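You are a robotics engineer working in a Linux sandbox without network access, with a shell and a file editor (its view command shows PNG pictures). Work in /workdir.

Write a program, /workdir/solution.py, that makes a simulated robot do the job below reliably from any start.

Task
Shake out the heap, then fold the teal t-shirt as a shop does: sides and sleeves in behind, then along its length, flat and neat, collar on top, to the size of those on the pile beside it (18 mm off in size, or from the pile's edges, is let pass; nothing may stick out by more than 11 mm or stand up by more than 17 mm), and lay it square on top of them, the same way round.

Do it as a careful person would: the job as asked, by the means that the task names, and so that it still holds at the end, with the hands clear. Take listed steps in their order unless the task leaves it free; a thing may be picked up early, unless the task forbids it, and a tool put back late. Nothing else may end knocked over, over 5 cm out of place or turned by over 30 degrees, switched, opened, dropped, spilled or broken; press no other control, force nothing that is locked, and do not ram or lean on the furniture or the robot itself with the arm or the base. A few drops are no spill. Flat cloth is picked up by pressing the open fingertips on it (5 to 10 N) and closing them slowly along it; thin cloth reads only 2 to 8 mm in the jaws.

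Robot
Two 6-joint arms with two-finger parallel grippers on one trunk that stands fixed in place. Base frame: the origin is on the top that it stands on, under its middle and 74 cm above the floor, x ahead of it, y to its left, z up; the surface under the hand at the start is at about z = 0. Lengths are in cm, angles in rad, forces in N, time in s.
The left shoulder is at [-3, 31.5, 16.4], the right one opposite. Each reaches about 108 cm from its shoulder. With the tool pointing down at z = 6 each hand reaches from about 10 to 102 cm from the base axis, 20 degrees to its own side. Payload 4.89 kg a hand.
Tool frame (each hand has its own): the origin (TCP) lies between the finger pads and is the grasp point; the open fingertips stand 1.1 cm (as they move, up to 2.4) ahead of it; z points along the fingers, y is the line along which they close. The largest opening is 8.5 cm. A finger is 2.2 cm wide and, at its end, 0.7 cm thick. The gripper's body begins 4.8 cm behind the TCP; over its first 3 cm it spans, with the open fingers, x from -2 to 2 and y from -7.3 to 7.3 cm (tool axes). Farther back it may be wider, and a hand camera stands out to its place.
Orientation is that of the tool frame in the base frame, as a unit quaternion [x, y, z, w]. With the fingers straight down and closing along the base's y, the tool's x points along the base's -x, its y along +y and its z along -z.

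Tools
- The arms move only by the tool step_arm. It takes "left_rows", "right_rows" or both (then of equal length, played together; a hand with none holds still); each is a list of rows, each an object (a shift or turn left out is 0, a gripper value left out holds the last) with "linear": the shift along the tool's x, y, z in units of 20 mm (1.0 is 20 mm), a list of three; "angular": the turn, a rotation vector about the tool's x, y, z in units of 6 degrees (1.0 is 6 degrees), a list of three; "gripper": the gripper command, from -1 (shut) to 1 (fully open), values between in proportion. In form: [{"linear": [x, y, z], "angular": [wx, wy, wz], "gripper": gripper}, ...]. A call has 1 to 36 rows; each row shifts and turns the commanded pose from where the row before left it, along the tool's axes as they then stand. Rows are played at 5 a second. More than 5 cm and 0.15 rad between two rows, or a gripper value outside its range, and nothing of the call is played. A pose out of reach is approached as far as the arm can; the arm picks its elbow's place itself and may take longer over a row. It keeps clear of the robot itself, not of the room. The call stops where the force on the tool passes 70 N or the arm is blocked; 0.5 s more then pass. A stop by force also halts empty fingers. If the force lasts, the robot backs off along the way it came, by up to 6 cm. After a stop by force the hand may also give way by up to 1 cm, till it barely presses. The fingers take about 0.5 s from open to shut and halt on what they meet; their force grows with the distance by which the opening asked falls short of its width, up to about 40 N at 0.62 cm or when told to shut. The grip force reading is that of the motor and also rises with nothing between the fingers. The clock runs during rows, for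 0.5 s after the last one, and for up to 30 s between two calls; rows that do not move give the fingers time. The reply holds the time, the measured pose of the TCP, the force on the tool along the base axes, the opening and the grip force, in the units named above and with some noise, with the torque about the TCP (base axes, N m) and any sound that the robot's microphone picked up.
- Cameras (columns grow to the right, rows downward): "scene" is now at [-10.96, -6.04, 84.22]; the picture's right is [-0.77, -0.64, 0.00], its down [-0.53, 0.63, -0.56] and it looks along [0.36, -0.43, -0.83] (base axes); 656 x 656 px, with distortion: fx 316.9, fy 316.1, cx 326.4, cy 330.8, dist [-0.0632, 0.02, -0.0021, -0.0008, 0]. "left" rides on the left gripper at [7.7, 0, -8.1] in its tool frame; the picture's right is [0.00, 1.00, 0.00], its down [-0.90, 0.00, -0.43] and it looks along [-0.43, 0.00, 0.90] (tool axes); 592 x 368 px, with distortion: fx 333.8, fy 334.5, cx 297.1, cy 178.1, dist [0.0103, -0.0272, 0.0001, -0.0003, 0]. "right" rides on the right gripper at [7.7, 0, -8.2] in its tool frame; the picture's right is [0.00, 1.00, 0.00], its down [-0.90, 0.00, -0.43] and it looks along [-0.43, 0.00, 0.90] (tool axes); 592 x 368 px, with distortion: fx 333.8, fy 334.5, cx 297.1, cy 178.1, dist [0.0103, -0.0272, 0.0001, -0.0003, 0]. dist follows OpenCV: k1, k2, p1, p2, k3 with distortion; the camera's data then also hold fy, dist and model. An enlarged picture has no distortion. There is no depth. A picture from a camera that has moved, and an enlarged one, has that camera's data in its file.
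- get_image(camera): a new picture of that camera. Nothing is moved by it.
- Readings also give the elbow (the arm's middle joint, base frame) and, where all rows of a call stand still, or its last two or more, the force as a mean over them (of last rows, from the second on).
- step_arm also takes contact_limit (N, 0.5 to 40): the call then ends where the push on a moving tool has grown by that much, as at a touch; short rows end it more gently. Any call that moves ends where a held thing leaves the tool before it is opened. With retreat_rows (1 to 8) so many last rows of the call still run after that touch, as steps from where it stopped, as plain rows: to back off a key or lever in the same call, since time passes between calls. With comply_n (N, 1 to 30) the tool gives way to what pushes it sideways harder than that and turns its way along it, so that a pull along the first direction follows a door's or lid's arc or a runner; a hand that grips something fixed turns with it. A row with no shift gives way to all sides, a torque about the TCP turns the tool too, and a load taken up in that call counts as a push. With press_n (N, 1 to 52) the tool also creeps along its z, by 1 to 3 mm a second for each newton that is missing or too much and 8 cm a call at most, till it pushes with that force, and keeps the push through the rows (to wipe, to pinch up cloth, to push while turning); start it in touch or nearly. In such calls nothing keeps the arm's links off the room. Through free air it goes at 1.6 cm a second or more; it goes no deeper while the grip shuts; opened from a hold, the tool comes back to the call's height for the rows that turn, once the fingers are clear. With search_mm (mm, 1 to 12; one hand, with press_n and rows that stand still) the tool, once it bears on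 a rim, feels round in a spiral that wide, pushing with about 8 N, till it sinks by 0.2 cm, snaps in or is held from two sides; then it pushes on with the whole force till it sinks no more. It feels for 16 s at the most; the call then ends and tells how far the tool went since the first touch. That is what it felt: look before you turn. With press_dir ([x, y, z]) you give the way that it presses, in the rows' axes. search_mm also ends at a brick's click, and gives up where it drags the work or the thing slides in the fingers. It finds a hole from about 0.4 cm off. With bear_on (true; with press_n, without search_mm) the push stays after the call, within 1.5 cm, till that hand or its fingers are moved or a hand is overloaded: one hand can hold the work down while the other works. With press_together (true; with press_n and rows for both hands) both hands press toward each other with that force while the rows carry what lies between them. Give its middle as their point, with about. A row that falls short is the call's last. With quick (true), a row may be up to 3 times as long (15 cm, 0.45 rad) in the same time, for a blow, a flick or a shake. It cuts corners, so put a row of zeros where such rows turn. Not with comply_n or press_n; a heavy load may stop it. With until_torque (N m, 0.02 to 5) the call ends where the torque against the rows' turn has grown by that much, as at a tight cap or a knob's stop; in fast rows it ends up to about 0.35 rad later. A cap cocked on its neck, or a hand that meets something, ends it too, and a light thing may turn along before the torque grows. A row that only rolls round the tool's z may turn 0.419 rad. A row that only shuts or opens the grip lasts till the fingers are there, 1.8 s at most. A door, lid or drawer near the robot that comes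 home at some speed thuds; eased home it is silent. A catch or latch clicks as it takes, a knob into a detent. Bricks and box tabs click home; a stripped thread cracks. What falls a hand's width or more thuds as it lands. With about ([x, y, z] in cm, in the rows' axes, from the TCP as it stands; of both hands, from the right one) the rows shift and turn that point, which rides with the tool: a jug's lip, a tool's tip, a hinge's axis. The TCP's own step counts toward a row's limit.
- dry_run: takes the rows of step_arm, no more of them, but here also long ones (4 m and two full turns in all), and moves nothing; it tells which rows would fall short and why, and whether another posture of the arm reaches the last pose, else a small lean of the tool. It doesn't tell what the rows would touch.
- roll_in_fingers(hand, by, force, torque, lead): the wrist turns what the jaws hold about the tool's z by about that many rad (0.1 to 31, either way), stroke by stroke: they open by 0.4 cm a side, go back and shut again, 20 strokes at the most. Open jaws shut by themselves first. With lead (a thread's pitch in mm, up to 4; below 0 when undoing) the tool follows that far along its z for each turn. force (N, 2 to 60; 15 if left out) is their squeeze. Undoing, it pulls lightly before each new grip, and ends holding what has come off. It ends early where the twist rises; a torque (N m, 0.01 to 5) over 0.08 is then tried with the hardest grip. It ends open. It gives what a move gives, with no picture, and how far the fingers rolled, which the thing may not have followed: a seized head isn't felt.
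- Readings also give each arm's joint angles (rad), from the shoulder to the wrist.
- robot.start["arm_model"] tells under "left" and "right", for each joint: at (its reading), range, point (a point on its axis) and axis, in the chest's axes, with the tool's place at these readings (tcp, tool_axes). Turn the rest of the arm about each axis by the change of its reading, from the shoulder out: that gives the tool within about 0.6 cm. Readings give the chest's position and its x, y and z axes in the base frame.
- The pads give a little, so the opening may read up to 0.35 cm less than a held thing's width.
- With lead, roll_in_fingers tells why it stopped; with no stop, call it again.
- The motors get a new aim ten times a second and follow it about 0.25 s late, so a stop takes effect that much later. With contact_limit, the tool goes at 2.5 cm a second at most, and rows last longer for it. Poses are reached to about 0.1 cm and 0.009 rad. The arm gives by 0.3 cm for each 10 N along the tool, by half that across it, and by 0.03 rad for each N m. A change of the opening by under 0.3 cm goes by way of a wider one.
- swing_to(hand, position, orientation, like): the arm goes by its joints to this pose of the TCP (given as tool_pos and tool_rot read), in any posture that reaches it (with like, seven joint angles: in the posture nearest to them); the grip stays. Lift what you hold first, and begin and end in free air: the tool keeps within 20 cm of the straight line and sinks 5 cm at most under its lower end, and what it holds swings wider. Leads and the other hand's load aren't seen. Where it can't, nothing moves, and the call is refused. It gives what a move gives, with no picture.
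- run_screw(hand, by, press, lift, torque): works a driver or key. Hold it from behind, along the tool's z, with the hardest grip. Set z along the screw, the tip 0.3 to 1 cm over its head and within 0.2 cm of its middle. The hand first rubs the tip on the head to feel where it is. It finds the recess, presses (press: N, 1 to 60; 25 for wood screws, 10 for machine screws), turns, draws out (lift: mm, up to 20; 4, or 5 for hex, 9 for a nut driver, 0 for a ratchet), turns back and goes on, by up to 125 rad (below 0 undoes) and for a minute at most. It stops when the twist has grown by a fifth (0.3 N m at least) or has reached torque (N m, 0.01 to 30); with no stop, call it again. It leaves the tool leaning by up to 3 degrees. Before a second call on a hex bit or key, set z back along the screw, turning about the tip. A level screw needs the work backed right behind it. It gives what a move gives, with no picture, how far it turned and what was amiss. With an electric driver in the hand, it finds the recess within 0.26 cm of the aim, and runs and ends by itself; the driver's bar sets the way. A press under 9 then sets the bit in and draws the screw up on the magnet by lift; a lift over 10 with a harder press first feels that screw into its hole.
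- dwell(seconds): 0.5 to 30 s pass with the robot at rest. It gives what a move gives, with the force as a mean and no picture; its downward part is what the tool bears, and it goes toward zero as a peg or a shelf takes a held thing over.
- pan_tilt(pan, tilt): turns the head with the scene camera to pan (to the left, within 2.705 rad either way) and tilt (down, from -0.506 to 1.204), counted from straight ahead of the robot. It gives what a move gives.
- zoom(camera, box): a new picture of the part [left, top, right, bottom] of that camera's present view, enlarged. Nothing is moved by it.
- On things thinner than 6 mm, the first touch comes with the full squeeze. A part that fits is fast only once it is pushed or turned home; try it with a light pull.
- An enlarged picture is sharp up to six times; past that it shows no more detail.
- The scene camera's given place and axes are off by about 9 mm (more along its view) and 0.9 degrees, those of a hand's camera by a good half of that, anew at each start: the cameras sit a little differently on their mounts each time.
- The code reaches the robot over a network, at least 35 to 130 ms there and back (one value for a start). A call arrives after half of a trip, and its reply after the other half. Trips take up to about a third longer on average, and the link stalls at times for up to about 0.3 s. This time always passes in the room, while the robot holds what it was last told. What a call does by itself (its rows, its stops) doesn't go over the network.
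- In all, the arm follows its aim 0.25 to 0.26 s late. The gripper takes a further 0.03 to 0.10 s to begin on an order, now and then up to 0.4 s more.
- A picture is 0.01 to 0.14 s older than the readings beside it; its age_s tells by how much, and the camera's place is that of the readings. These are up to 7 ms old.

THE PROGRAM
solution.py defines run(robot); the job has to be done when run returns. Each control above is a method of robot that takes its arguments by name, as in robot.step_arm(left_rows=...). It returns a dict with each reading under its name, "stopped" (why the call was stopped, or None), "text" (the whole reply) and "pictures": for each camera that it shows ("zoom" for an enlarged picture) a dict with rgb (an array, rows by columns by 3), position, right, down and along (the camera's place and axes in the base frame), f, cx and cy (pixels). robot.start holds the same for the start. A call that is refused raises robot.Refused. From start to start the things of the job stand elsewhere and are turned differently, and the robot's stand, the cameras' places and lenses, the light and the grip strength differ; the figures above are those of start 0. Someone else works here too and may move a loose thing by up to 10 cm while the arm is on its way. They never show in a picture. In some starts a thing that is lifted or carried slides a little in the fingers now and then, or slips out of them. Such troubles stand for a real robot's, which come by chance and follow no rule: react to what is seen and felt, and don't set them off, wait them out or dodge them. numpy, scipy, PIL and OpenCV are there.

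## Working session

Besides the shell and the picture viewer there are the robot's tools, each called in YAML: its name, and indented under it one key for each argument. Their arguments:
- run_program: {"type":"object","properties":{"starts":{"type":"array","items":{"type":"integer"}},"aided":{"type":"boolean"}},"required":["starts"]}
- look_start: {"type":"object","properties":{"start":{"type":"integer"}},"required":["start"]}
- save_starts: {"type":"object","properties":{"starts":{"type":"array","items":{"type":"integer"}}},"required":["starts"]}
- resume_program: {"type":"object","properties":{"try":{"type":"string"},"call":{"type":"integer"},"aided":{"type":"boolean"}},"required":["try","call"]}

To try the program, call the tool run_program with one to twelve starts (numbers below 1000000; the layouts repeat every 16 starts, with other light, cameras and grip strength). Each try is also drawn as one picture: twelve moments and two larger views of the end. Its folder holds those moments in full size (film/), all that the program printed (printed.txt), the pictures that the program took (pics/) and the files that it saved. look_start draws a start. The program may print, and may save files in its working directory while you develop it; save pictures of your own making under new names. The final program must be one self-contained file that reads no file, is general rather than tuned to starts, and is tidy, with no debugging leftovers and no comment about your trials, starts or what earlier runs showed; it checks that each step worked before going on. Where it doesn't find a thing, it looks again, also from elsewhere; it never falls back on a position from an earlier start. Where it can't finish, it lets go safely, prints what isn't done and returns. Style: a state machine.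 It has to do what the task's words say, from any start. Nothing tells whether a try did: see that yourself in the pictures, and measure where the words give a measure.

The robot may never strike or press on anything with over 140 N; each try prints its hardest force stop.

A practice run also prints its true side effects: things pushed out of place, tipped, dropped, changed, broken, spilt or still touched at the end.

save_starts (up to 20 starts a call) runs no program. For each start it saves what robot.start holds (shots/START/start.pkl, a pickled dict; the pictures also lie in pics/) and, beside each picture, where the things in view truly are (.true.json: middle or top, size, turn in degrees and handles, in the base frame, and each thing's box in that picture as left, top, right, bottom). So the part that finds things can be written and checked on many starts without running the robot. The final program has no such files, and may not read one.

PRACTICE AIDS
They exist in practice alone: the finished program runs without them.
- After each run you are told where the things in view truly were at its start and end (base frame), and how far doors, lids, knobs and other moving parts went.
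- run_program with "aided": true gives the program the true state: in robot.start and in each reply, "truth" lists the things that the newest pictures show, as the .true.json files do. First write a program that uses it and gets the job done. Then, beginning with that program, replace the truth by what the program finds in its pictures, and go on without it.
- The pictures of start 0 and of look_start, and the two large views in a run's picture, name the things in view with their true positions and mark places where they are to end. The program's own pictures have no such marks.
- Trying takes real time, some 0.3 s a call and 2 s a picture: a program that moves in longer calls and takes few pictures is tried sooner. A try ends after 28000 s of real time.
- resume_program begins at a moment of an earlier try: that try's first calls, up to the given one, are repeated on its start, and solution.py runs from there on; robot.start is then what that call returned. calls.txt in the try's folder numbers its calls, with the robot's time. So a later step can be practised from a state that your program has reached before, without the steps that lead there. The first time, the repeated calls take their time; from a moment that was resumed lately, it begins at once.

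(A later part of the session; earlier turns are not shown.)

```bash
cd /workdir; cat dev/shape.py; cat dev/unfold.py; cat dev/e5.py
```

```text
from scipy import ndimage, optimize
# ---- plan views of the table
class Plan:
    def __init__(s,x0,x1,y0,y1,res):
        s.o=np.array([x0,y0],float); s.res=res
        X,Y=np.meshgrid(np.arange(x0,x1,res),np.arange(y0,y1,res),indexing='ij'); s.xy=np.stack([X,Y],-1)
    def view(s,p,z):
        P=np.dstack([s.xy,np.full(s.xy.shape[:2],z)]); uv=project(p,P).astype(np.float32); d=P-p['position']
        uv[d@p['along']<0.5*np.linalg.norm(d,axis=-1)]=-9
        return cv2.remap(p['rgb'],uv[...,0],uv[...,1],cv2.INTER_LINEAR)
    def at(s,field,xy):
        ij=(np.asarray(xy)-s.o)/s.res
        return ndimage.map_coordinates(field,np.moveaxis(ij,-1,0),order=1,mode='nearest')
    def sdf(s,mask):
        m=mask.astype(np.uint8); dt=lambda a:cv2.distanceTransform(a,cv2.DIST_L2,cv2.DIST_MASK_PRECISE)
        return np.where(mask,0.5-dt(m),dt(1-m)-0.5)*s.res
    def contour(s,mask):
        c=max(cv2.findContours(mask.astype(np.uint8),cv2.RETR_EXTERNAL,cv2.CHAIN_APPROX_NONE)[0],key=cv2.contourArea)
        return c[:,0,::-1]*s.res+s.o
def classify(rgb):
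    "shirt (with its print) and bare table"
    lr,lb=chroma(rgb); m=teal(rgb); v=cv2.GaussianBlur(rgb.astype(np.float32),(0,0),0.8)[...,1]
    if not m.any(): return m,(lr>0.1)&(lb<-0.22),m
    yellow=(lb<-0.62)&(lr<0.42)&(lr>-0.05)&(v>1.15*np.median(v[m]))
    yellow=cv2.morphologyEx(yellow.astype(np.uint8),cv2.MORPH_OPEN,np.ones((3,3),np.uint8))
    n,lab=cv2.connectedComponents(yellow); near=cv2.dilate(m.astype(np.uint8),np.ones((7,7),np.uint8))>0
    yellow=np.isin(lab,np.unique(lab[near&(lab>0)]))
    bright=v>1.2*np.median(v[m])
    m=ndimage.binary_fill_holes(cv2.morphologyEx((m|yellow).astype(np.uint8),cv2.MORPH_CLOSE,np.ones((5,5),np.uint8)))
    yellow|=(cv2.erode(m.astype(np.uint8),np.ones((7,7),np.uint8))>0)&bright&(lr>-0.2)
    return m,(lr>0.1)&(lb<-0.22)&~m,yellow
class Sight:
    def __init__(s,plan,p,z=0.5):
        s.plan=plan; s.rgb=plan.view(p,z); s.mask,s.wood,s.yellow=classify(s.rgb)
        s.area=s.mask.sum()*plan.res**2
        if s.area<5: return
        s.sd=plan.sdf(s.mask); s.free=-plan.sdf(s.wood)
        c=plan.contour(s.mask); s.outline=c; s.edge=c[plan.at(s.free,c)>-0.9]
        s.centre=plan.xy[s.mask].mean(0); s.planet=plan.xy[s.yellow].mean(0) if s.yellow.sum()*plan.res**2>1.5 else None
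# ---- the shirt's pattern: u across, v from the hem up
HALF=np.array([[17.8,0],[17.8,29.0],[21.6,27.8],[26.6,37.8],[6.0,46.0]])
PATTERN=np.vstack([HALF,[[0,44.8]],HALF[::-1]*[-1,1]])-[0,23]
def resample(poly,step):
    out=[]
    for a,b in zip(poly,np.roll(poly,-1,0)):
        n=max(1,int(round(np.linalg.norm(b-a)/step))); out+=[a+(b-a)*k/n for k in range(n)]
    return np.array(out)
PGRID=Plan(-70,70,-70,70,0.2)
_m=np.zeros(PGRID.xy.shape[:2],np.uint8); cv2.fillPoly(_m,[np.round((PATTERN-PGRID.o)[:,::-1]/PGRID.res*16).astype(np.int32)],1,shift=4)
PSD=PGRID.sdf(_m>0); PRIM=resample(PATTERN,3.0)
def turn(xy,a):
    c,s=np.cos(a),np.sin(a); return np.stack([c*xy[...,0]-s*xy[...,1],s*xy[...,0]+c*xy[...,1]],-1)
def place(q,uv):
    "where pattern points lie for q = x, y, turn, fold normal's angle, fold offset; and their depth on the kept side"
    q=np.asarray(q)[...,None,:]; w=turn(uv,q[...,2])+q[...,:2]; n=np.stack([np.cos(q[...,3]),np.sin(q[...,3])],-1)
    d=(w*n).sum(-1)-q[...,4]; return w-2*np.minimum(d,0)[...,None]*n,d
def layers(q,xy):
    "distance of table points to the kept part, the folded part and the fold"
    q=np.asarray(q)[...,None,:]; n=np.stack([np.cos(q[...,3]),np.sin(q[...,3])],-1); d=(xy*n).sum(-1)-q[...,4]
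    f=lambda w:PGRID.at(PSD,turn(w-q[...,:2],-q[...,2]))
    return f(xy+0*n),f(xy-2*d[...,None]*n),d
ROLL=0.8; PLANET=np.array([[0,7.0]])
def misfit(q,S,edge):
    a,b,d=layers(q,edge); w,dd=place(q,PRIM)
    out=np.where(S.plan.at(S.free,w)>-1.5,np.maximum(S.plan.at(S.sd,w),0),0)*(abs(dd)>1.5)
    parts=[np.maximum(np.minimum(a,b),ROLL-d),out]
    if S.planet is not None:
        far=np.linalg.norm(place(q,PLANET)[0]-S.planet,axis=-1); parts.append(np.repeat(np.maximum(far-4.5,0),len(edge)//8,-1))
    return np.concatenate(parts,-1)
def cost(r): return np.mean(np.sqrt(1+np.minimum(r*r,64))-1,-1)
def fit_shirt(S):
    edge=S.edge[np.linspace(0,len(S.edge)-1,110).astype(int)]; few=edge[::3]
    hull=cv2.approxPolyDP(cv2.convexHull(S.outline.astype(np.float32)),1.2,True)[:,0].astype(float)
    sides=sorted(zip(hull,np.roll(hull,-1,0)),key=lambda e:-np.linalg.norm(e[1]-e[0]))[:3]
    fits=[]
    def refine(q,free):
        r=optimize.least_squares(lambda x:misfit(np.r_[x,q[free:]],S,edge),q[:free],loss='soft_l1',x_scale=[1,1,.04,.04,1][:free],diff_step=None,max_nfev=25,jac=lambda x:jac(np.r_[x,q[free:]],free))
        q=np.r_[r.x,q[free:]]; fits.append((cost(misfit(q,S,edge))+(0.02 if free>3 else 0),q))
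    def jac(q,free):
        h=np.array([.1,.1,.004,.002,.1]); D=np.diag(h)[:free]; r=misfit(np.vstack([q+D,q-D]),S,edge)
        return ((r[:free]-r[free:])/(2*h[:free,None])).T
    ang=np.radians(np.arange(0,360,12))
    Q=np.array([[*S.centre,a,0,-200] for a in ang]); 
    for k in np.argsort(cost(misfit(Q,S,few)))[:2]: refine(Q[k],3)
    for a,b in sides:
        t=unit(b-a); n=np.array([-t[1],t[0]]); n*=np.sign(n@(S.centre-a)); m=S.centre-n*(n@(S.centre-a))
        Q=np.array([[*(m+t*i+n*j),c,np.arctan2(n[1],n[0]),n@a-ROLL] for i in np.arange(-9,10,3) for j in np.arange(0,25,3) for c in ang])
        c=cost(misfit(Q,S,few)); took=[]
        for k in np.argsort(c)[:60]:
            if len(took)<4 and all(abs((Q[k,2]-Q[j,2]+np.pi)%(2*np.pi)-np.pi)>0.3 for j in took): took.append(k); refine(Q[k],5)
    fits.sort(key=lambda f:f[0]); return fits
TABLE=Plan(2,70,-48,48,0.25)
PARK={h:(np.array([44,SIDE[h]*40,42.]),down(0)) for h in HANDS}
def GG(hs,v): return {k:x for h in hs for k,x in G(h,v).items()}
def park(b): b.fast(**PARK).go(quick=True)
def overview(b,name):
    return Sight(TABLE,b.pic('scene',name,box=[130,150,530,480]))
def aim(b,h,S,xy):
    "the shift that brings the outline near xy onto what the hand's camera sees"
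    plan=Plan(xy[0]-13,xy[0]+13,xy[1]-13,xy[1]+13,0.15); N=Sight(plan,b.pic(h,'aim'),0.5)
    pts=S.edge[np.linalg.norm(S.edge-xy,axis=1)<7.5]
    if N.area<5 or len(pts)<10: return np.zeros(2)
    D=Plan(-4,4.01,-4,4.01,0.2).xy.reshape(-1,2); P=pts[::2]+D[:,None]
    c=np.minimum(abs(plan.at(N.sd,P)),1.2).mean(1)+0.01*np.linalg.norm(D,axis=1)
    log('  aim',h,D[c.argmin()],'%.2f'%c.min()); return D[c.argmin()]
def pinch(b,spots,S=None,width=5.0,force=7,z=2.7):
    "spots: hand -> (xy, yaw)"
    b.fast(**{h:([*xy,16],down(a)) for h,(xy,a) in spots.items()},**GG(spots,8.5)).go(quick=True)
    at={h:xy+(aim(b,h,S,xy) if S is not None else 0) for h,(xy,a) in spots.items()}
    b.to(**{h:[*at[h],6] for h in spots},**GG(spots,width)).to(**{h:[*at[h],z] for h in spots},step=2).go(); b.show('above')
    b.to(**{h:(None,None) for h in spots},n=2)
    b.to(**GG(spots,(width,1.2)),n=4).to(**GG(spots,0),n=1).go(press_n=force); b.show('pinched')
    b.to(**{h:b.cmd[h][0]+[0,0,1.0] for h in spots},**GG(spots,0)).to(**GG(spots,0),n=1).go(); b.show('shut')
def let_go(b,hs,away):
    b.to(**GG(hs,5.5),n=2).to(**{h:b.cmd[h][0]+np.r_[away[h],7] for h in hs}).fast(**{h:b.cmd[h][0]+[0,0,14] for h in hs})
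def shake(b,hs,amp=14,times=2):
    p={h:b.cmd[h][0].copy() for h in hs}
    for k in range(times):
        b.to(**{h:p[h]-[0,0,amp] for h in hs},step=15).to(n=1).to(**p,step=15).to(n=1)
def lift_one(b,h,xy,out,S,z=2.7):
    s=SIDE[h]; yaw=jaw_yaw(out,0)
    pinch(b,{h:(xy,yaw)},S,5.5,z=z)
    b.to(**{h:b.cmd[h][0]+[0,0,9]}).fast(**{h:([38,-s*6,74],Rx(-55*s)@DOWN)})
    shake(b,[h]); b.to(n=1).go(quick=True); b.show('hang')
    pic=b.pic('scene','hang',box=[150,0,510,400]); P=onplane(pic,pix(teal(pic['rgb'])),38,0); L=float(np.clip(74-P[:,2].min(),25,64)); log('length %.1f'%L)
    y0=min(L/2+3,27)
    b.fast(**{h:([34,-s*y0,L+1],Rx(-55*s)@DOWN)})
    b.to(**{h:([36,s*(L+3-y0),4],down(0))},step=9,turn=0.3); let_go(b,[h],{h:[0,s*1.5]})
    b.fast(**PARK).go(quick=True); b.show('laid')
def lift_two(b,A,B,S,span,drop,way):
    "A, B: (xy, outward direction)"
    if A[0][1]<B[0][1]: A,B=B,A
    line=A[0]-B[0]; rot=90-np.degrees(np.arctan2(line[1],line[0])); spots={}; hold={}
    for h,(xy,out) in (('left',A),('right',B)):
        y=jaw_yaw(out,-SIDE[h]*45-rot); spots[h]=(xy,y); hold[h]=90*round((y+rot)/90)
    log('pair',spots,hold,'span %.1f drop %.1f way %d'%(span,drop,way))
    pinch(b,spots,S)
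    H=min(drop+14,60)
    def both(x,w,z,pitch=0): return {h:([x,SIDE[h]*w/2,z],Ry(-pitch)@down(hold[h])) for h in HANDS}
    b.to(**{h:b.cmd[h][0]+[0,0,9] for h in HANDS}).fast(**both(36,span-7,H)).go(quick=True); b.show('up')
    b.to(**both(36,span+5,H),step=0.5).go(contact_limit=2.5); b.sync(); b.show('taut')
    w=b.pos('left')[1]-b.pos('right')[1]-1.0; log('width %.1f'%w)
    b.to(**both(36,w,H)); shake(b,HANDS,12); b.to(n=1).go(quick=True); b.show('shaken')
    b.pic('scene','spread',box=[130,20,530,420])
    if way>0: x1=min(15+drop,57); x0=x1-drop-3; p0,p1=-25,10
    else: x1=max(54-drop,11); x0=x1+drop+3; p0,p1=15,0
    b.to(**both(x0,w,drop+2,p0),step=8,turn=0.3).to(n=1).to(**both(x1,w,3.4,p1),step=6,turn=0.3).go(quick=True); b.show('down')
    b.pic('scene','down',box=[130,150,530,480])
    let_go(b,HANDS,{h:[way*1.0,SIDE[h]*1.0] for h in HANDS}); b.fast(**PARK).go(quick=True); b.show('laid')
def tip_of(S,d):
    t=S.outline@d; tip=S.outline[t>t.max()-0.4].mean(0); P=S.plan.xy[S.mask]
    out=unit(tip-P[np.linalg.norm(P-tip,axis=1)<6].mean(0)); return tip-1.3*out,out
def handles():
    cuff=unit(HALF[2]-HALF[3]); axis=unit(HALF[3]-HALF[4]); H={}
    for name,m in (('L',np.array([-1,1])),('R',np.array([1,1]))):
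        H['hem'+name]=((HALF[0]+[-1.9,-23])*m,np.array([0,-1.]))
        H['side'+name]=((HALF[0]+[0,-21])*m,np.array([1.,0])*m)
        H['cuff'+name]=((HALF[3]+2.0*cuff-[0,23])*m,axis*m)
    return H
HANDLES=handles()
PAIRS=[('hemL','hemR'),('cuffL','cuffR'),('sideL','cuffL'),('sideR','cuffR')]
def handle(S,q,name):
    "where a handle lies and its outward direction, or None if it is covered or not on the outline"
    uv,out=HANDLES[name]; w,d=place(q,np.array([uv,uv-1.0*out,uv-4*out])); o=unit(w[0]-w[1])
    a,c,_=layers(q,w[[0,2]]); other=c if d[0]>0 else a
    at_fold=abs(d[0])<7
    if not at_fold and other.min()<0.5: return None
    if at_fold:
        n=np.array([np.cos(q[3]),np.sin(q[3])]); t=np.array([-n[1],n[0]]); t*=np.sign(t@(w[0]-S.centre))
        xy,o=tip_of(S,t); return (xy,o) if np.linalg.norm(xy-w[0])<9 else None
    near=S.outline[np.linalg.norm(S.outline-w[0],axis=1)<6.5]
    if len(near)<8: return None
    corner=place(q,PATTERN[np.linalg.norm(PATTERN-uv,axis=1).argmin()][None])[0][0]
    bis=unit(o+unit(corner-w[0])); seen=near[(near@bis).argmax()]
    return w[0]+seen-corner-1.3*o,o
def unfold(b,first):
    singles=0; last=None
    for turn_ in range(6):
        if first is not None:
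            h,xy,out=first; first=None; lift_one(b,h,xy,out,None,3.2); singles=1; last=h; continue
        S=overview(b,'over'); c,q=fit_shirt(S)[0]; flat=place(q,PATTERN)[1].min()>-1.5
        log('FIT %.2f'%c,q,'area %d'%S.area,'flat',flat,'planet',S.planet is not None)
        if c<0.12 and flat and S.planet is None and last=='hem': return S,q
        pick=None
        if c<0.55:
            for pair in PAIRS:
                got=[handle(S,q,n) for n in pair]
                if all(g is not None for g in got): pick=pair; break
        if pick:
            u,v=(HANDLES[n][0] for n in pick); t=unit(v-u); drop=abs((PATTERN-u)@[-t[1],t[0]]).max()-2.5
            way=1; span=np.linalg.norm(v-u)-(0 if pick[0]=='hemL' else 5)
            if pick[0]=='hemL':
                mid=(got[0][0]+got[1][0])/2; A,B=sorted([g[0] for g in got],key=lambda p:-p[1]); t=unit(A-B)
                way=-1 if (S.centre-mid)@[t[1],-t[0]]>0 else 1
                if S.planet is not None: way=-way
            log('PICK',pick); lift_two(b,*got,S,span,drop,way); singles=0; last='hem' if pick[0]=='hemL' else None
        elif singles>=2:
            A,B=tip_of(S,np.array([0,1.])),tip_of(S,np.array([0,-1.]))
            lift_two(b,A,B,S,np.linalg.norm(A[0]-B[0])-1,34,1); singles=0; last=None
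        else:
            h=OTHER[last] if last in HANDS else 'left'
            lift_one(b,h,*tip_of(S,np.array([0,SIDE[h]*1.])),S); singles+=1; last=h
    return None,None
def run(robot):
    b=Bot(robot); T=robot.start['truth'][0]; c=np.array(T['centre'])
    var={33.9:0,32.1:1,33.8:2,37.4:3}[round(c[0],1)]
    b.call('pan_tilt',pan=0,tilt=1.1); park(b); b.show('parked'); b.pic('scene','start')
    k=np.array(T['corners'][{0:0,1:2,2:3,3:1}[var]]); d=unit((k-c)[:2])
    S,q=unfold(b,('right',k[:2]-1.5*d,d)); b.show('end')
    for h in HANDS:
        for yaw in (0,90,-90):
            b.fast(**{h:([35,0,50],down(yaw,-22))}).go(quick=True); b.pic(h,f'cal_{h}_{yaw}')
        park(b)
    b.fast(left=([35,25,20],down(-130,60))).go(quick=True); b.pic('left','mast')
    print('done',b.last['time_s'])
```

```bash
cd /workdir; cat dev/tools.py dev/mont.py dev/overs.py dev/arm.py dev/mock.py
```

```text
exec(open('/workdir/dev/lib1.py').read())
import glob, sys
sys.path.insert(0,'/workdir/dev')
from mont import mont
def load(f): return pickle.load(open(sorted(glob.glob(f))[-1],'rb'))
def orthov(p,x0,x1,y0,y1,res=0.1,z=0.4,grid=5,gain=1.3):
    xs=np.arange(x1,x0,-res); ys=np.arange(y1,y0,-res)
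    X,Y=np.meshgrid(xs,ys,indexing='ij'); P=np.stack([X,Y,np.full_like(X,z)],-1)
    uv=project(p,P).astype(np.float32); d=(P-p['position']); uv[(d@p['along'])<0.45*np.linalg.norm(d,axis=-1)]=-1
    im=cv2.remap(p['rgb'],uv[...,0],uv[...,1],cv2.INTER_CUBIC)[...,::-1]
    im=np.clip(255*(im/255.)**(1/gain),0,255).astype(np.uint8).copy()
    if grid:
        ov=im.copy()
        for x in range(int(np.ceil(x0/grid))*grid,int(x1)+1,grid):
            r=int(round((x1-x)/res)); cv2.line(ov,(0,r),(5000,r),(255,255,255),1); cv2.putText(im,str(x),(2,r-2),0,0.4,(0,255,255),1); cv2.putText(ov,str(x),(2,r-2),0,0.4,(0,255,255),1)
        for y in range(int(np.ceil(y0/grid))*grid,int(y1)+1,grid):
            c=int(round((y1-y)/res)); cv2.line(ov,(c,0),(c,5000),(255,255,255),1); cv2.putText(im,str(y),(c+2,im.shape[0]-4),0,0.4,(0,255,255),1); cv2.putText(ov,str(y),(c+2,im.shape[0]-4),0,0.4,(0,255,255),1)
        im=cv2.addWeighted(im,0.75,ov,0.25,0)
    return im
exec(open('/workdir/dev/shape.py').read())
def draw(S,q=None,marks=(),scale=2,text=''):
    P=S.plan; im=np.clip(255*(S.rgb[...,::-1]/255.)**(1/1.3),0,255).astype(np.uint8)
    im=cv2.resize(im[::-1,::-1],None,fx=scale,fy=scale); H,W=im.shape[:2]
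    px=lambda xy:(int(W-((xy[1]-P.o[1])/P.res+.5)*scale),int(H-((xy[0]-P.o[0])/P.res+.5)*scale))
    for e in S.edge[::3]: cv2.circle(im,px(e),0,(255,255,255),-1)
    if q is not None:
        w,d=place(q,resample(PATTERN,0.7))
        for a,k in zip(w,d): cv2.circle(im,px(a),1,(0,0,255) if k>0 else (255,0,255),-1)
    for m in marks: cv2.circle(im,px(m),5,(0,255,255),1)
    cv2.putText(im,text,(4,H-6),0,0.5,(0,255,255),1)
    return im
import sys, cv2, numpy as np, os
def mont(files,out,cols=3,W=600,H=None,gain=1.0,labels=None):
    ims=[]
    for k,f in enumerate(files):
        im=cv2.imread(f) if isinstance(f,str) else f
        if im is None: continue
        s=W/im.shape[1]
        if H: s=min(s,H/im.shape[0])
        im=cv2.resize(im,None,fx=s,fy=s,interpolation=cv2.INTER_AREA if s<1 else cv2.INTER_CUBIC)
        if gain!=1: im=np.clip(255*(im/255.)**(1/gain),0,255).astype(np.uint8)
        lab=labels[k] if labels else (os.path.basename(f)[:-4] if isinstance(f,str) else str(k))
        cv2.putText(im,lab,(4,14),0,0.45,(0,255,255),1); ims.append(im)
    rows=[]
    for r in range(0,len(ims),cols):
        g=ims[r:r+cols]; h=max(i.shape[0] for i in g)
        row=np.zeros((h,W*min(cols,len(ims)),3),np.uint8)
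        for k,i in enumerate(g): row[:i.shape[0],k*W:k*W+i.shape[1]]=i[:,:W]
        rows.append(row)
    cv2.imwrite(out,np.vstack(rows))
if __name__=='__main__':
    cols,W,gain=int(sys.argv[1]),int(sys.argv[2]),float(sys.argv[3])
    mont(sys.argv[4:],'/workdir/pics/m.png',cols,W,gain=gain)
exec(open('/workdir/dev/tools.py').read()); exec(open('/workdir/dev/unfold.py').read())
ims=[];labs=[]; dirs=sorted(glob.glob(sys.argv[1])); N=max(len(glob.glob(d+'/*_over.pkl')) for d in dirs)
for d in dirs:
    fs=sorted(glob.glob(d+'/*_over.pkl'))
    for k in range(N):
        if k>=len(fs): ims.append(np.zeros((272,384,3),np.uint8)); labs.append(''); continue
        S=Sight(TABLE,load(fs[k])); c,q=fit_shirt(S)[0]; ims.append(draw(S,q if c<0.8 else None,text='%.2f'%c)); labs.append(d.split('_')[-1]+' '+os.path.basename(fs[k])[:2])
mont(ims,'/workdir/pics/m.png',N,min(480,1950//N),labels=labs)
exec(open('/workdir/dev/topview.py').read())
S0=pickle.load(open('/workdir/shots/0/start.pkl','rb'))
CH=np.array([0,0,16.4]); IDX=[0,1,3,4,5,6]
class Arm:
    def __init__(s,h,S=S0):
        m=S['arm_model'][h]; s.h=h
        s.at=np.array(m['at'])[IDX]; s.rng=np.array(m['range'])[IDX]; s.pt=np.array(m['point'])[IDX]+CH; s.ax=np.array(m['axis'])[IDX]
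        s.ax/=np.linalg.norm(s.ax,axis=1)[:,None]
        s.tcp=np.array(m['tcp'])+CH; s.R=np.array(m['tool_axes']).T
    def fk(s,q):
        R=np.eye(3); t=np.zeros(3); P=[];A=[]
        for i in range(6):
            P.append(R@s.pt[i]+t); A.append(R@s.ax[i])
            r=Rot.from_rotvec(s.ax[i]*(q[i]-s.at[i])).as_matrix()
            t=t+R@(s.pt[i]-r@s.pt[i]); R=R@r
        return R@s.tcp+t,R@s.R,np.array(P),np.array(A)
    def ik(s,p,R,q=None,n=60):
        q=(s.at if q is None else q).copy()
        for _ in range(n):
            x,S,P,A=s.fk(q); e=np.r_[p-x,30*Rot.from_matrix(R@S.T).as_rotvec()]
            if np.linalg.norm(e)<0.02: break
            J=np.vstack([np.cross(A,x-P).T,30*A.T])
            d=J.T@np.linalg.solve(J@J.T+4*np.eye(6),e); q=np.clip(q+d*min(1,0.3/abs(d).max()),s.rng[:,0],s.rng[:,1])
        return q,np.linalg.norm(e)
    def track(s,poses,q=None):
        q=(s.at if q is None else q).copy()
        for p,R in poses:
            x,S,_,_=s.fk(q); rv=Rot.from_matrix(S.T@R).as_rotvec()
            for u in np.linspace(0.1,1,10): q,e=s.ik(x+(np.array(p)-x)*u,S@Rot.from_rotvec(rv*u).as_matrix(),q)
        return q,e
    def rep(s,p,R,q=None):
        q,e=s.track([(p,R)],q); x,S,P,A=s.fk(q)
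        print(s.h,np.array(p,float),'err %.1f'%e,'q',q,'elbow',P[2].round(0),'w1',P[3].round(0),'w2',P[4].round(0),'w3',P[5].round(0))
        return q
L,Rr=Arm('left'),Arm('right')
# dry check of a program against a kinematic stand-in that replays saved pictures
import sys, os, pickle, glob, numpy as np
from scipy.spatial.transform import Rotation as Rot
class Mock:
    class Refused(Exception): pass
    def __init__(s,start,pics,truth=None):
        s.start=dict(start); s.o={k:v for k,v in start.items() if k not in('pictures','arm_model')}; s.pics=pics
        if truth: s.start['truth']=truth
        s.P={h:(np.array(start[h+'_tool_pos']),Rot.from_quat(start[h+'_tool_rot']).as_matrix()) for h in('left','right')}; s.trace=[]
    def out(s):
        for h,(p,R) in s.P.items(): s.o[h+'_tool_pos']=p.round(2).tolist(); s.o[h+'_tool_rot']=Rot.from_matrix(R).as_quat().tolist()
        return dict(s.o,pictures={})
    def step_arm(s,left_rows=None,right_rows=None,quick=False,**k):
        n=len(left_rows or right_rows); assert 1<=n<=36
        for i in range(n):
            for h,rows in(('left',left_rows),('right',right_rows)):
                if not rows: continue
                assert len(rows)==n; r=rows[i]; l=np.array(r.get('linear',[0,0,0]))*2; a=np.array(r.get('angular',[0,0,0]))*np.radians(6)
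                assert np.linalg.norm(l)<=5*(3 if quick else 1)+1e-6 and np.linalg.norm(a)<=.15*(3 if quick else 1)+1e-6,(l,a,quick)
                if 'gripper' in r: assert -1<=r['gripper']<=1; s.o[h+'_opening']=max(0.4,(r['gripper']+1)*4.25); s.o[h+'_grip_force']=25
                p,R=s.P[h]; s.P[h]=(p+R@l,R@Rot.from_rotvec(a).as_matrix())
            s.trace.append(dict(s.P))
        s.o['time_s']=round(s.o['time_s']+n*.2+.7,1); return s.out()
    def pan_tilt(s,**k): return s.out()
    dwell=pan_tilt
    def get_image(s,camera): return dict(s.out(),pictures={camera:s.pics(camera,None)})
    def zoom(s,camera,box): return dict(s.out(),pictures={'zoom':s.pics(camera,box)})
```

```bash
cd /workdir; ls runs/007_start13; tail -25 runs/007_start13/calls.txt | cut -c1-200; tail -40 runs/007_start13/log.txt | cut -c1-220; cat runs/007_start13/printed.txt | tail -20
```

```text
01_start.pkl
01_start.png
02_hang.pkl
02_hang.png
03_over.pkl
03_over.png
04_aim.pkl
04_aim.png
05_hang.pkl
05_hang.png
06_over.pkl
06_over.png
07_aim.pkl
07_aim.png
08_aim.pkl
08_aim.png
09_spread.pkl
09_spread.png
10_down.pkl
10_down.png
11_over.pkl
11_over.png
12_aim.pkl
12_aim.png
13_aim.pkl
13_aim.png
14_spread.pkl
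14_spread.png
15_down.pkl
15_down.png
16_over.pkl
16_over.png
17_aim.pkl
17_aim.png
18_aim.pkl
18_aim.png
19_spread.pkl
19_spread.png
20_down.pkl
20_down.png
21_over.pkl
21_over.png
22_aim.pkl
22_aim.png
23_aim.pkl
23_aim.png
24_spread.pkl
24_spread.png
25_down.pkl
25_down.png
26_cal_left_0.pkl
26_cal_left_0.png
27_cal_left_90.pkl
27_cal_left_90.png
28_cal_left_-90.pkl
28_cal_left_-90.png
29_cal_right_0.pkl
29_cal_right_0.png
30_cal_right_90.pkl
30_cal_right_90.png
31_cal_right_-90.pkl
31_cal_right_-90.png
32_mast.pkl
32_mast.png
calls.txt
film
film.png
log.txt
pics
printed.txt
solution.py
67 137.3 s step_arm
68 138.3 s step_arm
69 140.4 s step_arm
70 143.4 s step_arm
71 146.1 s step_arm
72 146.1 s zoom
73 150.3 s step_arm
74 150.4 s zoom
75 153.7 s step_arm
76 155.2 s step_arm
77 155.3 s get_image
78 157.0 s step_arm
79 157.1 s get_image
80 159.7 s step_arm
81 159.7 s get_image
82 161.3 s step_arm
83 162.9 s step_arm
84 162.9 s get_image
85 164.7 s step_arm
86 164.7 s get_image
87 167.3 s step_arm
88 167.4 s get_image
89 169.1 s step_arm
90 171.4 s step_arm
91 171.4 s get_image
  resync right err 0.6 ["stopped in row 12 (right hand): the force on the tool changed by as much as was asked; the commanded pose now lies on the row's line, as far along as the tool got"]
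#42 taut t 93.2 r1132 | 35.6 25.0 47.1 F 0.3 -3.5 -0.9 o0.34 g10 | 35.8 -25.2 47.2 F -0.1 2.7 -0.3 o0.35 g10
width 49.2
#43 shaken t 95.8 r1159 | 36.2 24.6 47.4 F 0.2 -1.9 0.2 o0.34 g9 | 36.0 -24.6 47.6 F -0.3 1.8 -1.2 o0.31 g11
#45 down t 99.3 r1196 | 48.6 24.6 3.5 F 0.1 -2.3 0.4 o0.34 g9 | 48.2 -24.7 3.5 F 0.0 1.5 -0.1 o0.31 g10
#47 laid t 102.0 r1217 | 44.2 40.2 42.0 F -0.7 -0.1 0.3 o5.54 g0 | 43.9 -39.9 42.1 F -0.4 -0.6 0.0 o5.52 g0
FIT 0.10 [ 41.89  -0.57   4.66   3.08 -54.27] area 1321 flat False planet False
PICK ('hemL', 'hemR')
pair {'left': (array([21.7 , 15.79]), np.float64(-92.93662990723128)), 'right': (array([ 19.15, -15.17]), np.float64(87.0633700927686))} {'left': -90, 'right': 90} span 31.8 drop 43.5 way -1
  aim left [-0.4 -0.4] 0.08
  aim right [-0.2 -0.4] 0.10
#52 above t 106.9 r1227 | 21.5 15.4 2.7 F 0.6 0.3 0.6 o5.06 g0 | 18.9 -15.5 2.9 F 0.0 0.3 -0.1 o5.04 g0
#53 pinched t 114.5 r1296 | 21.5 15.4 2.7 F 0.3 -0.4 3.0 o0.43 g7 | 18.9 -15.4 2.7 F -0.9 -0.3 3.6 o0.35 g31
#54 shut t 115.4 r1307 | 21.5 15.4 3.4 F 0.7 -0.7 0.2 o0.38 g6 | 18.9 -15.5 3.4 F -0.2 0.1 0.2 o0.35 g31
#55 up t 117.4 r1342 | 35.6 12.6 57.3 F -0.4 0.5 -0.6 o0.38 g7 | 36.0 -12.4 57.3 F -0.4 0.3 -0.2 o0.35 g31
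STOPPED step_arm stopped in row 11 (left hand): the force on the tool changed by as much as was asked; the commanded pose now lies on the row's line, as far along as the tool got
  resync left err 1.6 ["stopped in row 11 (left hand): the force on the tool changed by as much as was asked; the commanded pose now lies on the row's line, as far along as the tool got"]
  resync right err 1.6 ["stopped in row 11 (left hand): the force on the tool changed by as much as was asked; the commanded pose now lies on the row's line, as far along as the tool got"]
#56 taut t 120.1 r1366 | 35.8 16.8 57.3 F -0.1 -3.2 -0.2 o0.38 g6 | 36.0 -16.8 57.2 F 0.3 3.3 0.0 o0.35 g30
width 32.7
#57 shaken t 122.7 r1387 | 35.6 16.3 57.4 F -0.5 -1.0 -0.6 o0.38 g6 | 36.3 -16.4 57.1 F 0.3 1.4 0.2 o0.35 g31
#59 down t 126.6 r1424 | 10.7 16.6 3.4 F -0.4 -2.4 -0.2 o0.38 g6 | 10.8 -16.7 3.4 F 1.0 0.9 -0.6 o0.35 g31
#61 laid t 130.0 r1438 | 43.9 40.2 42.0 F -0.5 0.1 0.1 o5.49 g0 | 44.3 -40.2 41.9 F -0.1 0.0 0.4 o5.53 g0
FIT 0.15 [ 31.51   1.4    4.72  -1.42 -17.41] area 1726 flat False planet False
PICK ('sideR', 'cuffR')
pair {'left': (array([ 10.49, -15.43]), np.float64(0.6516890050934592)), 'right': (array([ 43.67, -20.91]), np.float64(158.94625225898753))} {'left': -90, 'right': 90} span 29.9 drop 48.9 way 1
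  aim left [ 0.  -0.4] 0.08
  aim right [-0.8 -0.6] 0.12
  resync left err 11.1 ['left hand out of reach, approached as far as the arm can: row 1 (row 1: the arm would meet the other arm; short by 1.1 cm and 0.0 rad)']
  resync right err 10.0 ['left hand out of reach, approached as far as the arm can: row 1 (row 1: the arm would meet the other arm; short by 1.1 cm and 0.0 rad)']
#66 above t 135.2 r1446 | 10.4 -15.3 13.8 F 0.4 0.1 0.0 o5.0 g0 | 43.4 -21.2 12.7 F -0.1 -0.6 0.0 o5.05 g0
#67 pinched t 137.3 r1448 | 10.3 -15.2 12.8 F -0.5 0.4 0.6 o0.0 g22 | 43.4 -21.2 11.8 F 0.3 0.7 -0.6 o0.0 g25
#68 shut t 138.3 r1449 | 10.3 -15.3 13.7 F -1.0 0.0 0.1 o0.0 g22 | 43.5 -21.2 12.7 F -0.1 0.0 0.5 o0.0 g25
#69 up t 140.4 r1451 | 35.9 11.3 60.0 F -0.2 -0.3 0.5 o0.0 g22 | 36.0 -11.4 59.9 F 0.6 -0.3 0.3 o0.0 g24
#70 taut t 143.4 r1454 | 36.1 17.2 60.0 F -0.5 0.4 0.0 o0.0 g22 | 36.0 -17.4 59.9 F -0.4 0.1 -0.3 o0.0 g25
width 33.6
#71 shaken t 146.1 r1456 | 35.9 16.8 59.9 F 0.4 -0.3 -0.3 o0.0 g22 | 36.0 -16.5 60.2 F 0.1 -0.8 0.6 o0.0 g25
#73 down t 150.3 r1461 | 57.0 17.1 3.4 F 0.2 0.7 -1.1 o0.0 g22 | 56.9 -16.8 3.3 F 0.3 0.7 -0.7 o0.0 g25
#75 laid t 153.7 r1465 | 43.9 40.0 42.1 F 0.3 0.6 0.6 o5.54 g0 | 43.9 -39.9 41.9 F -0.1 -0.1 -0.3 o5.56 g0
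#75 end t 153.7 r1465 | 43.9 40.0 42.1 F 0.3 0.6 0.6 o5.54 g0 | 43.9 -39.9 41.9 F -0.1 -0.1 -0.3 o5.56 g0
done 171.4
```

```bash
cd /workdir; python3 dev/overs.py 'runs/007*'
```

```text
(no output)
```

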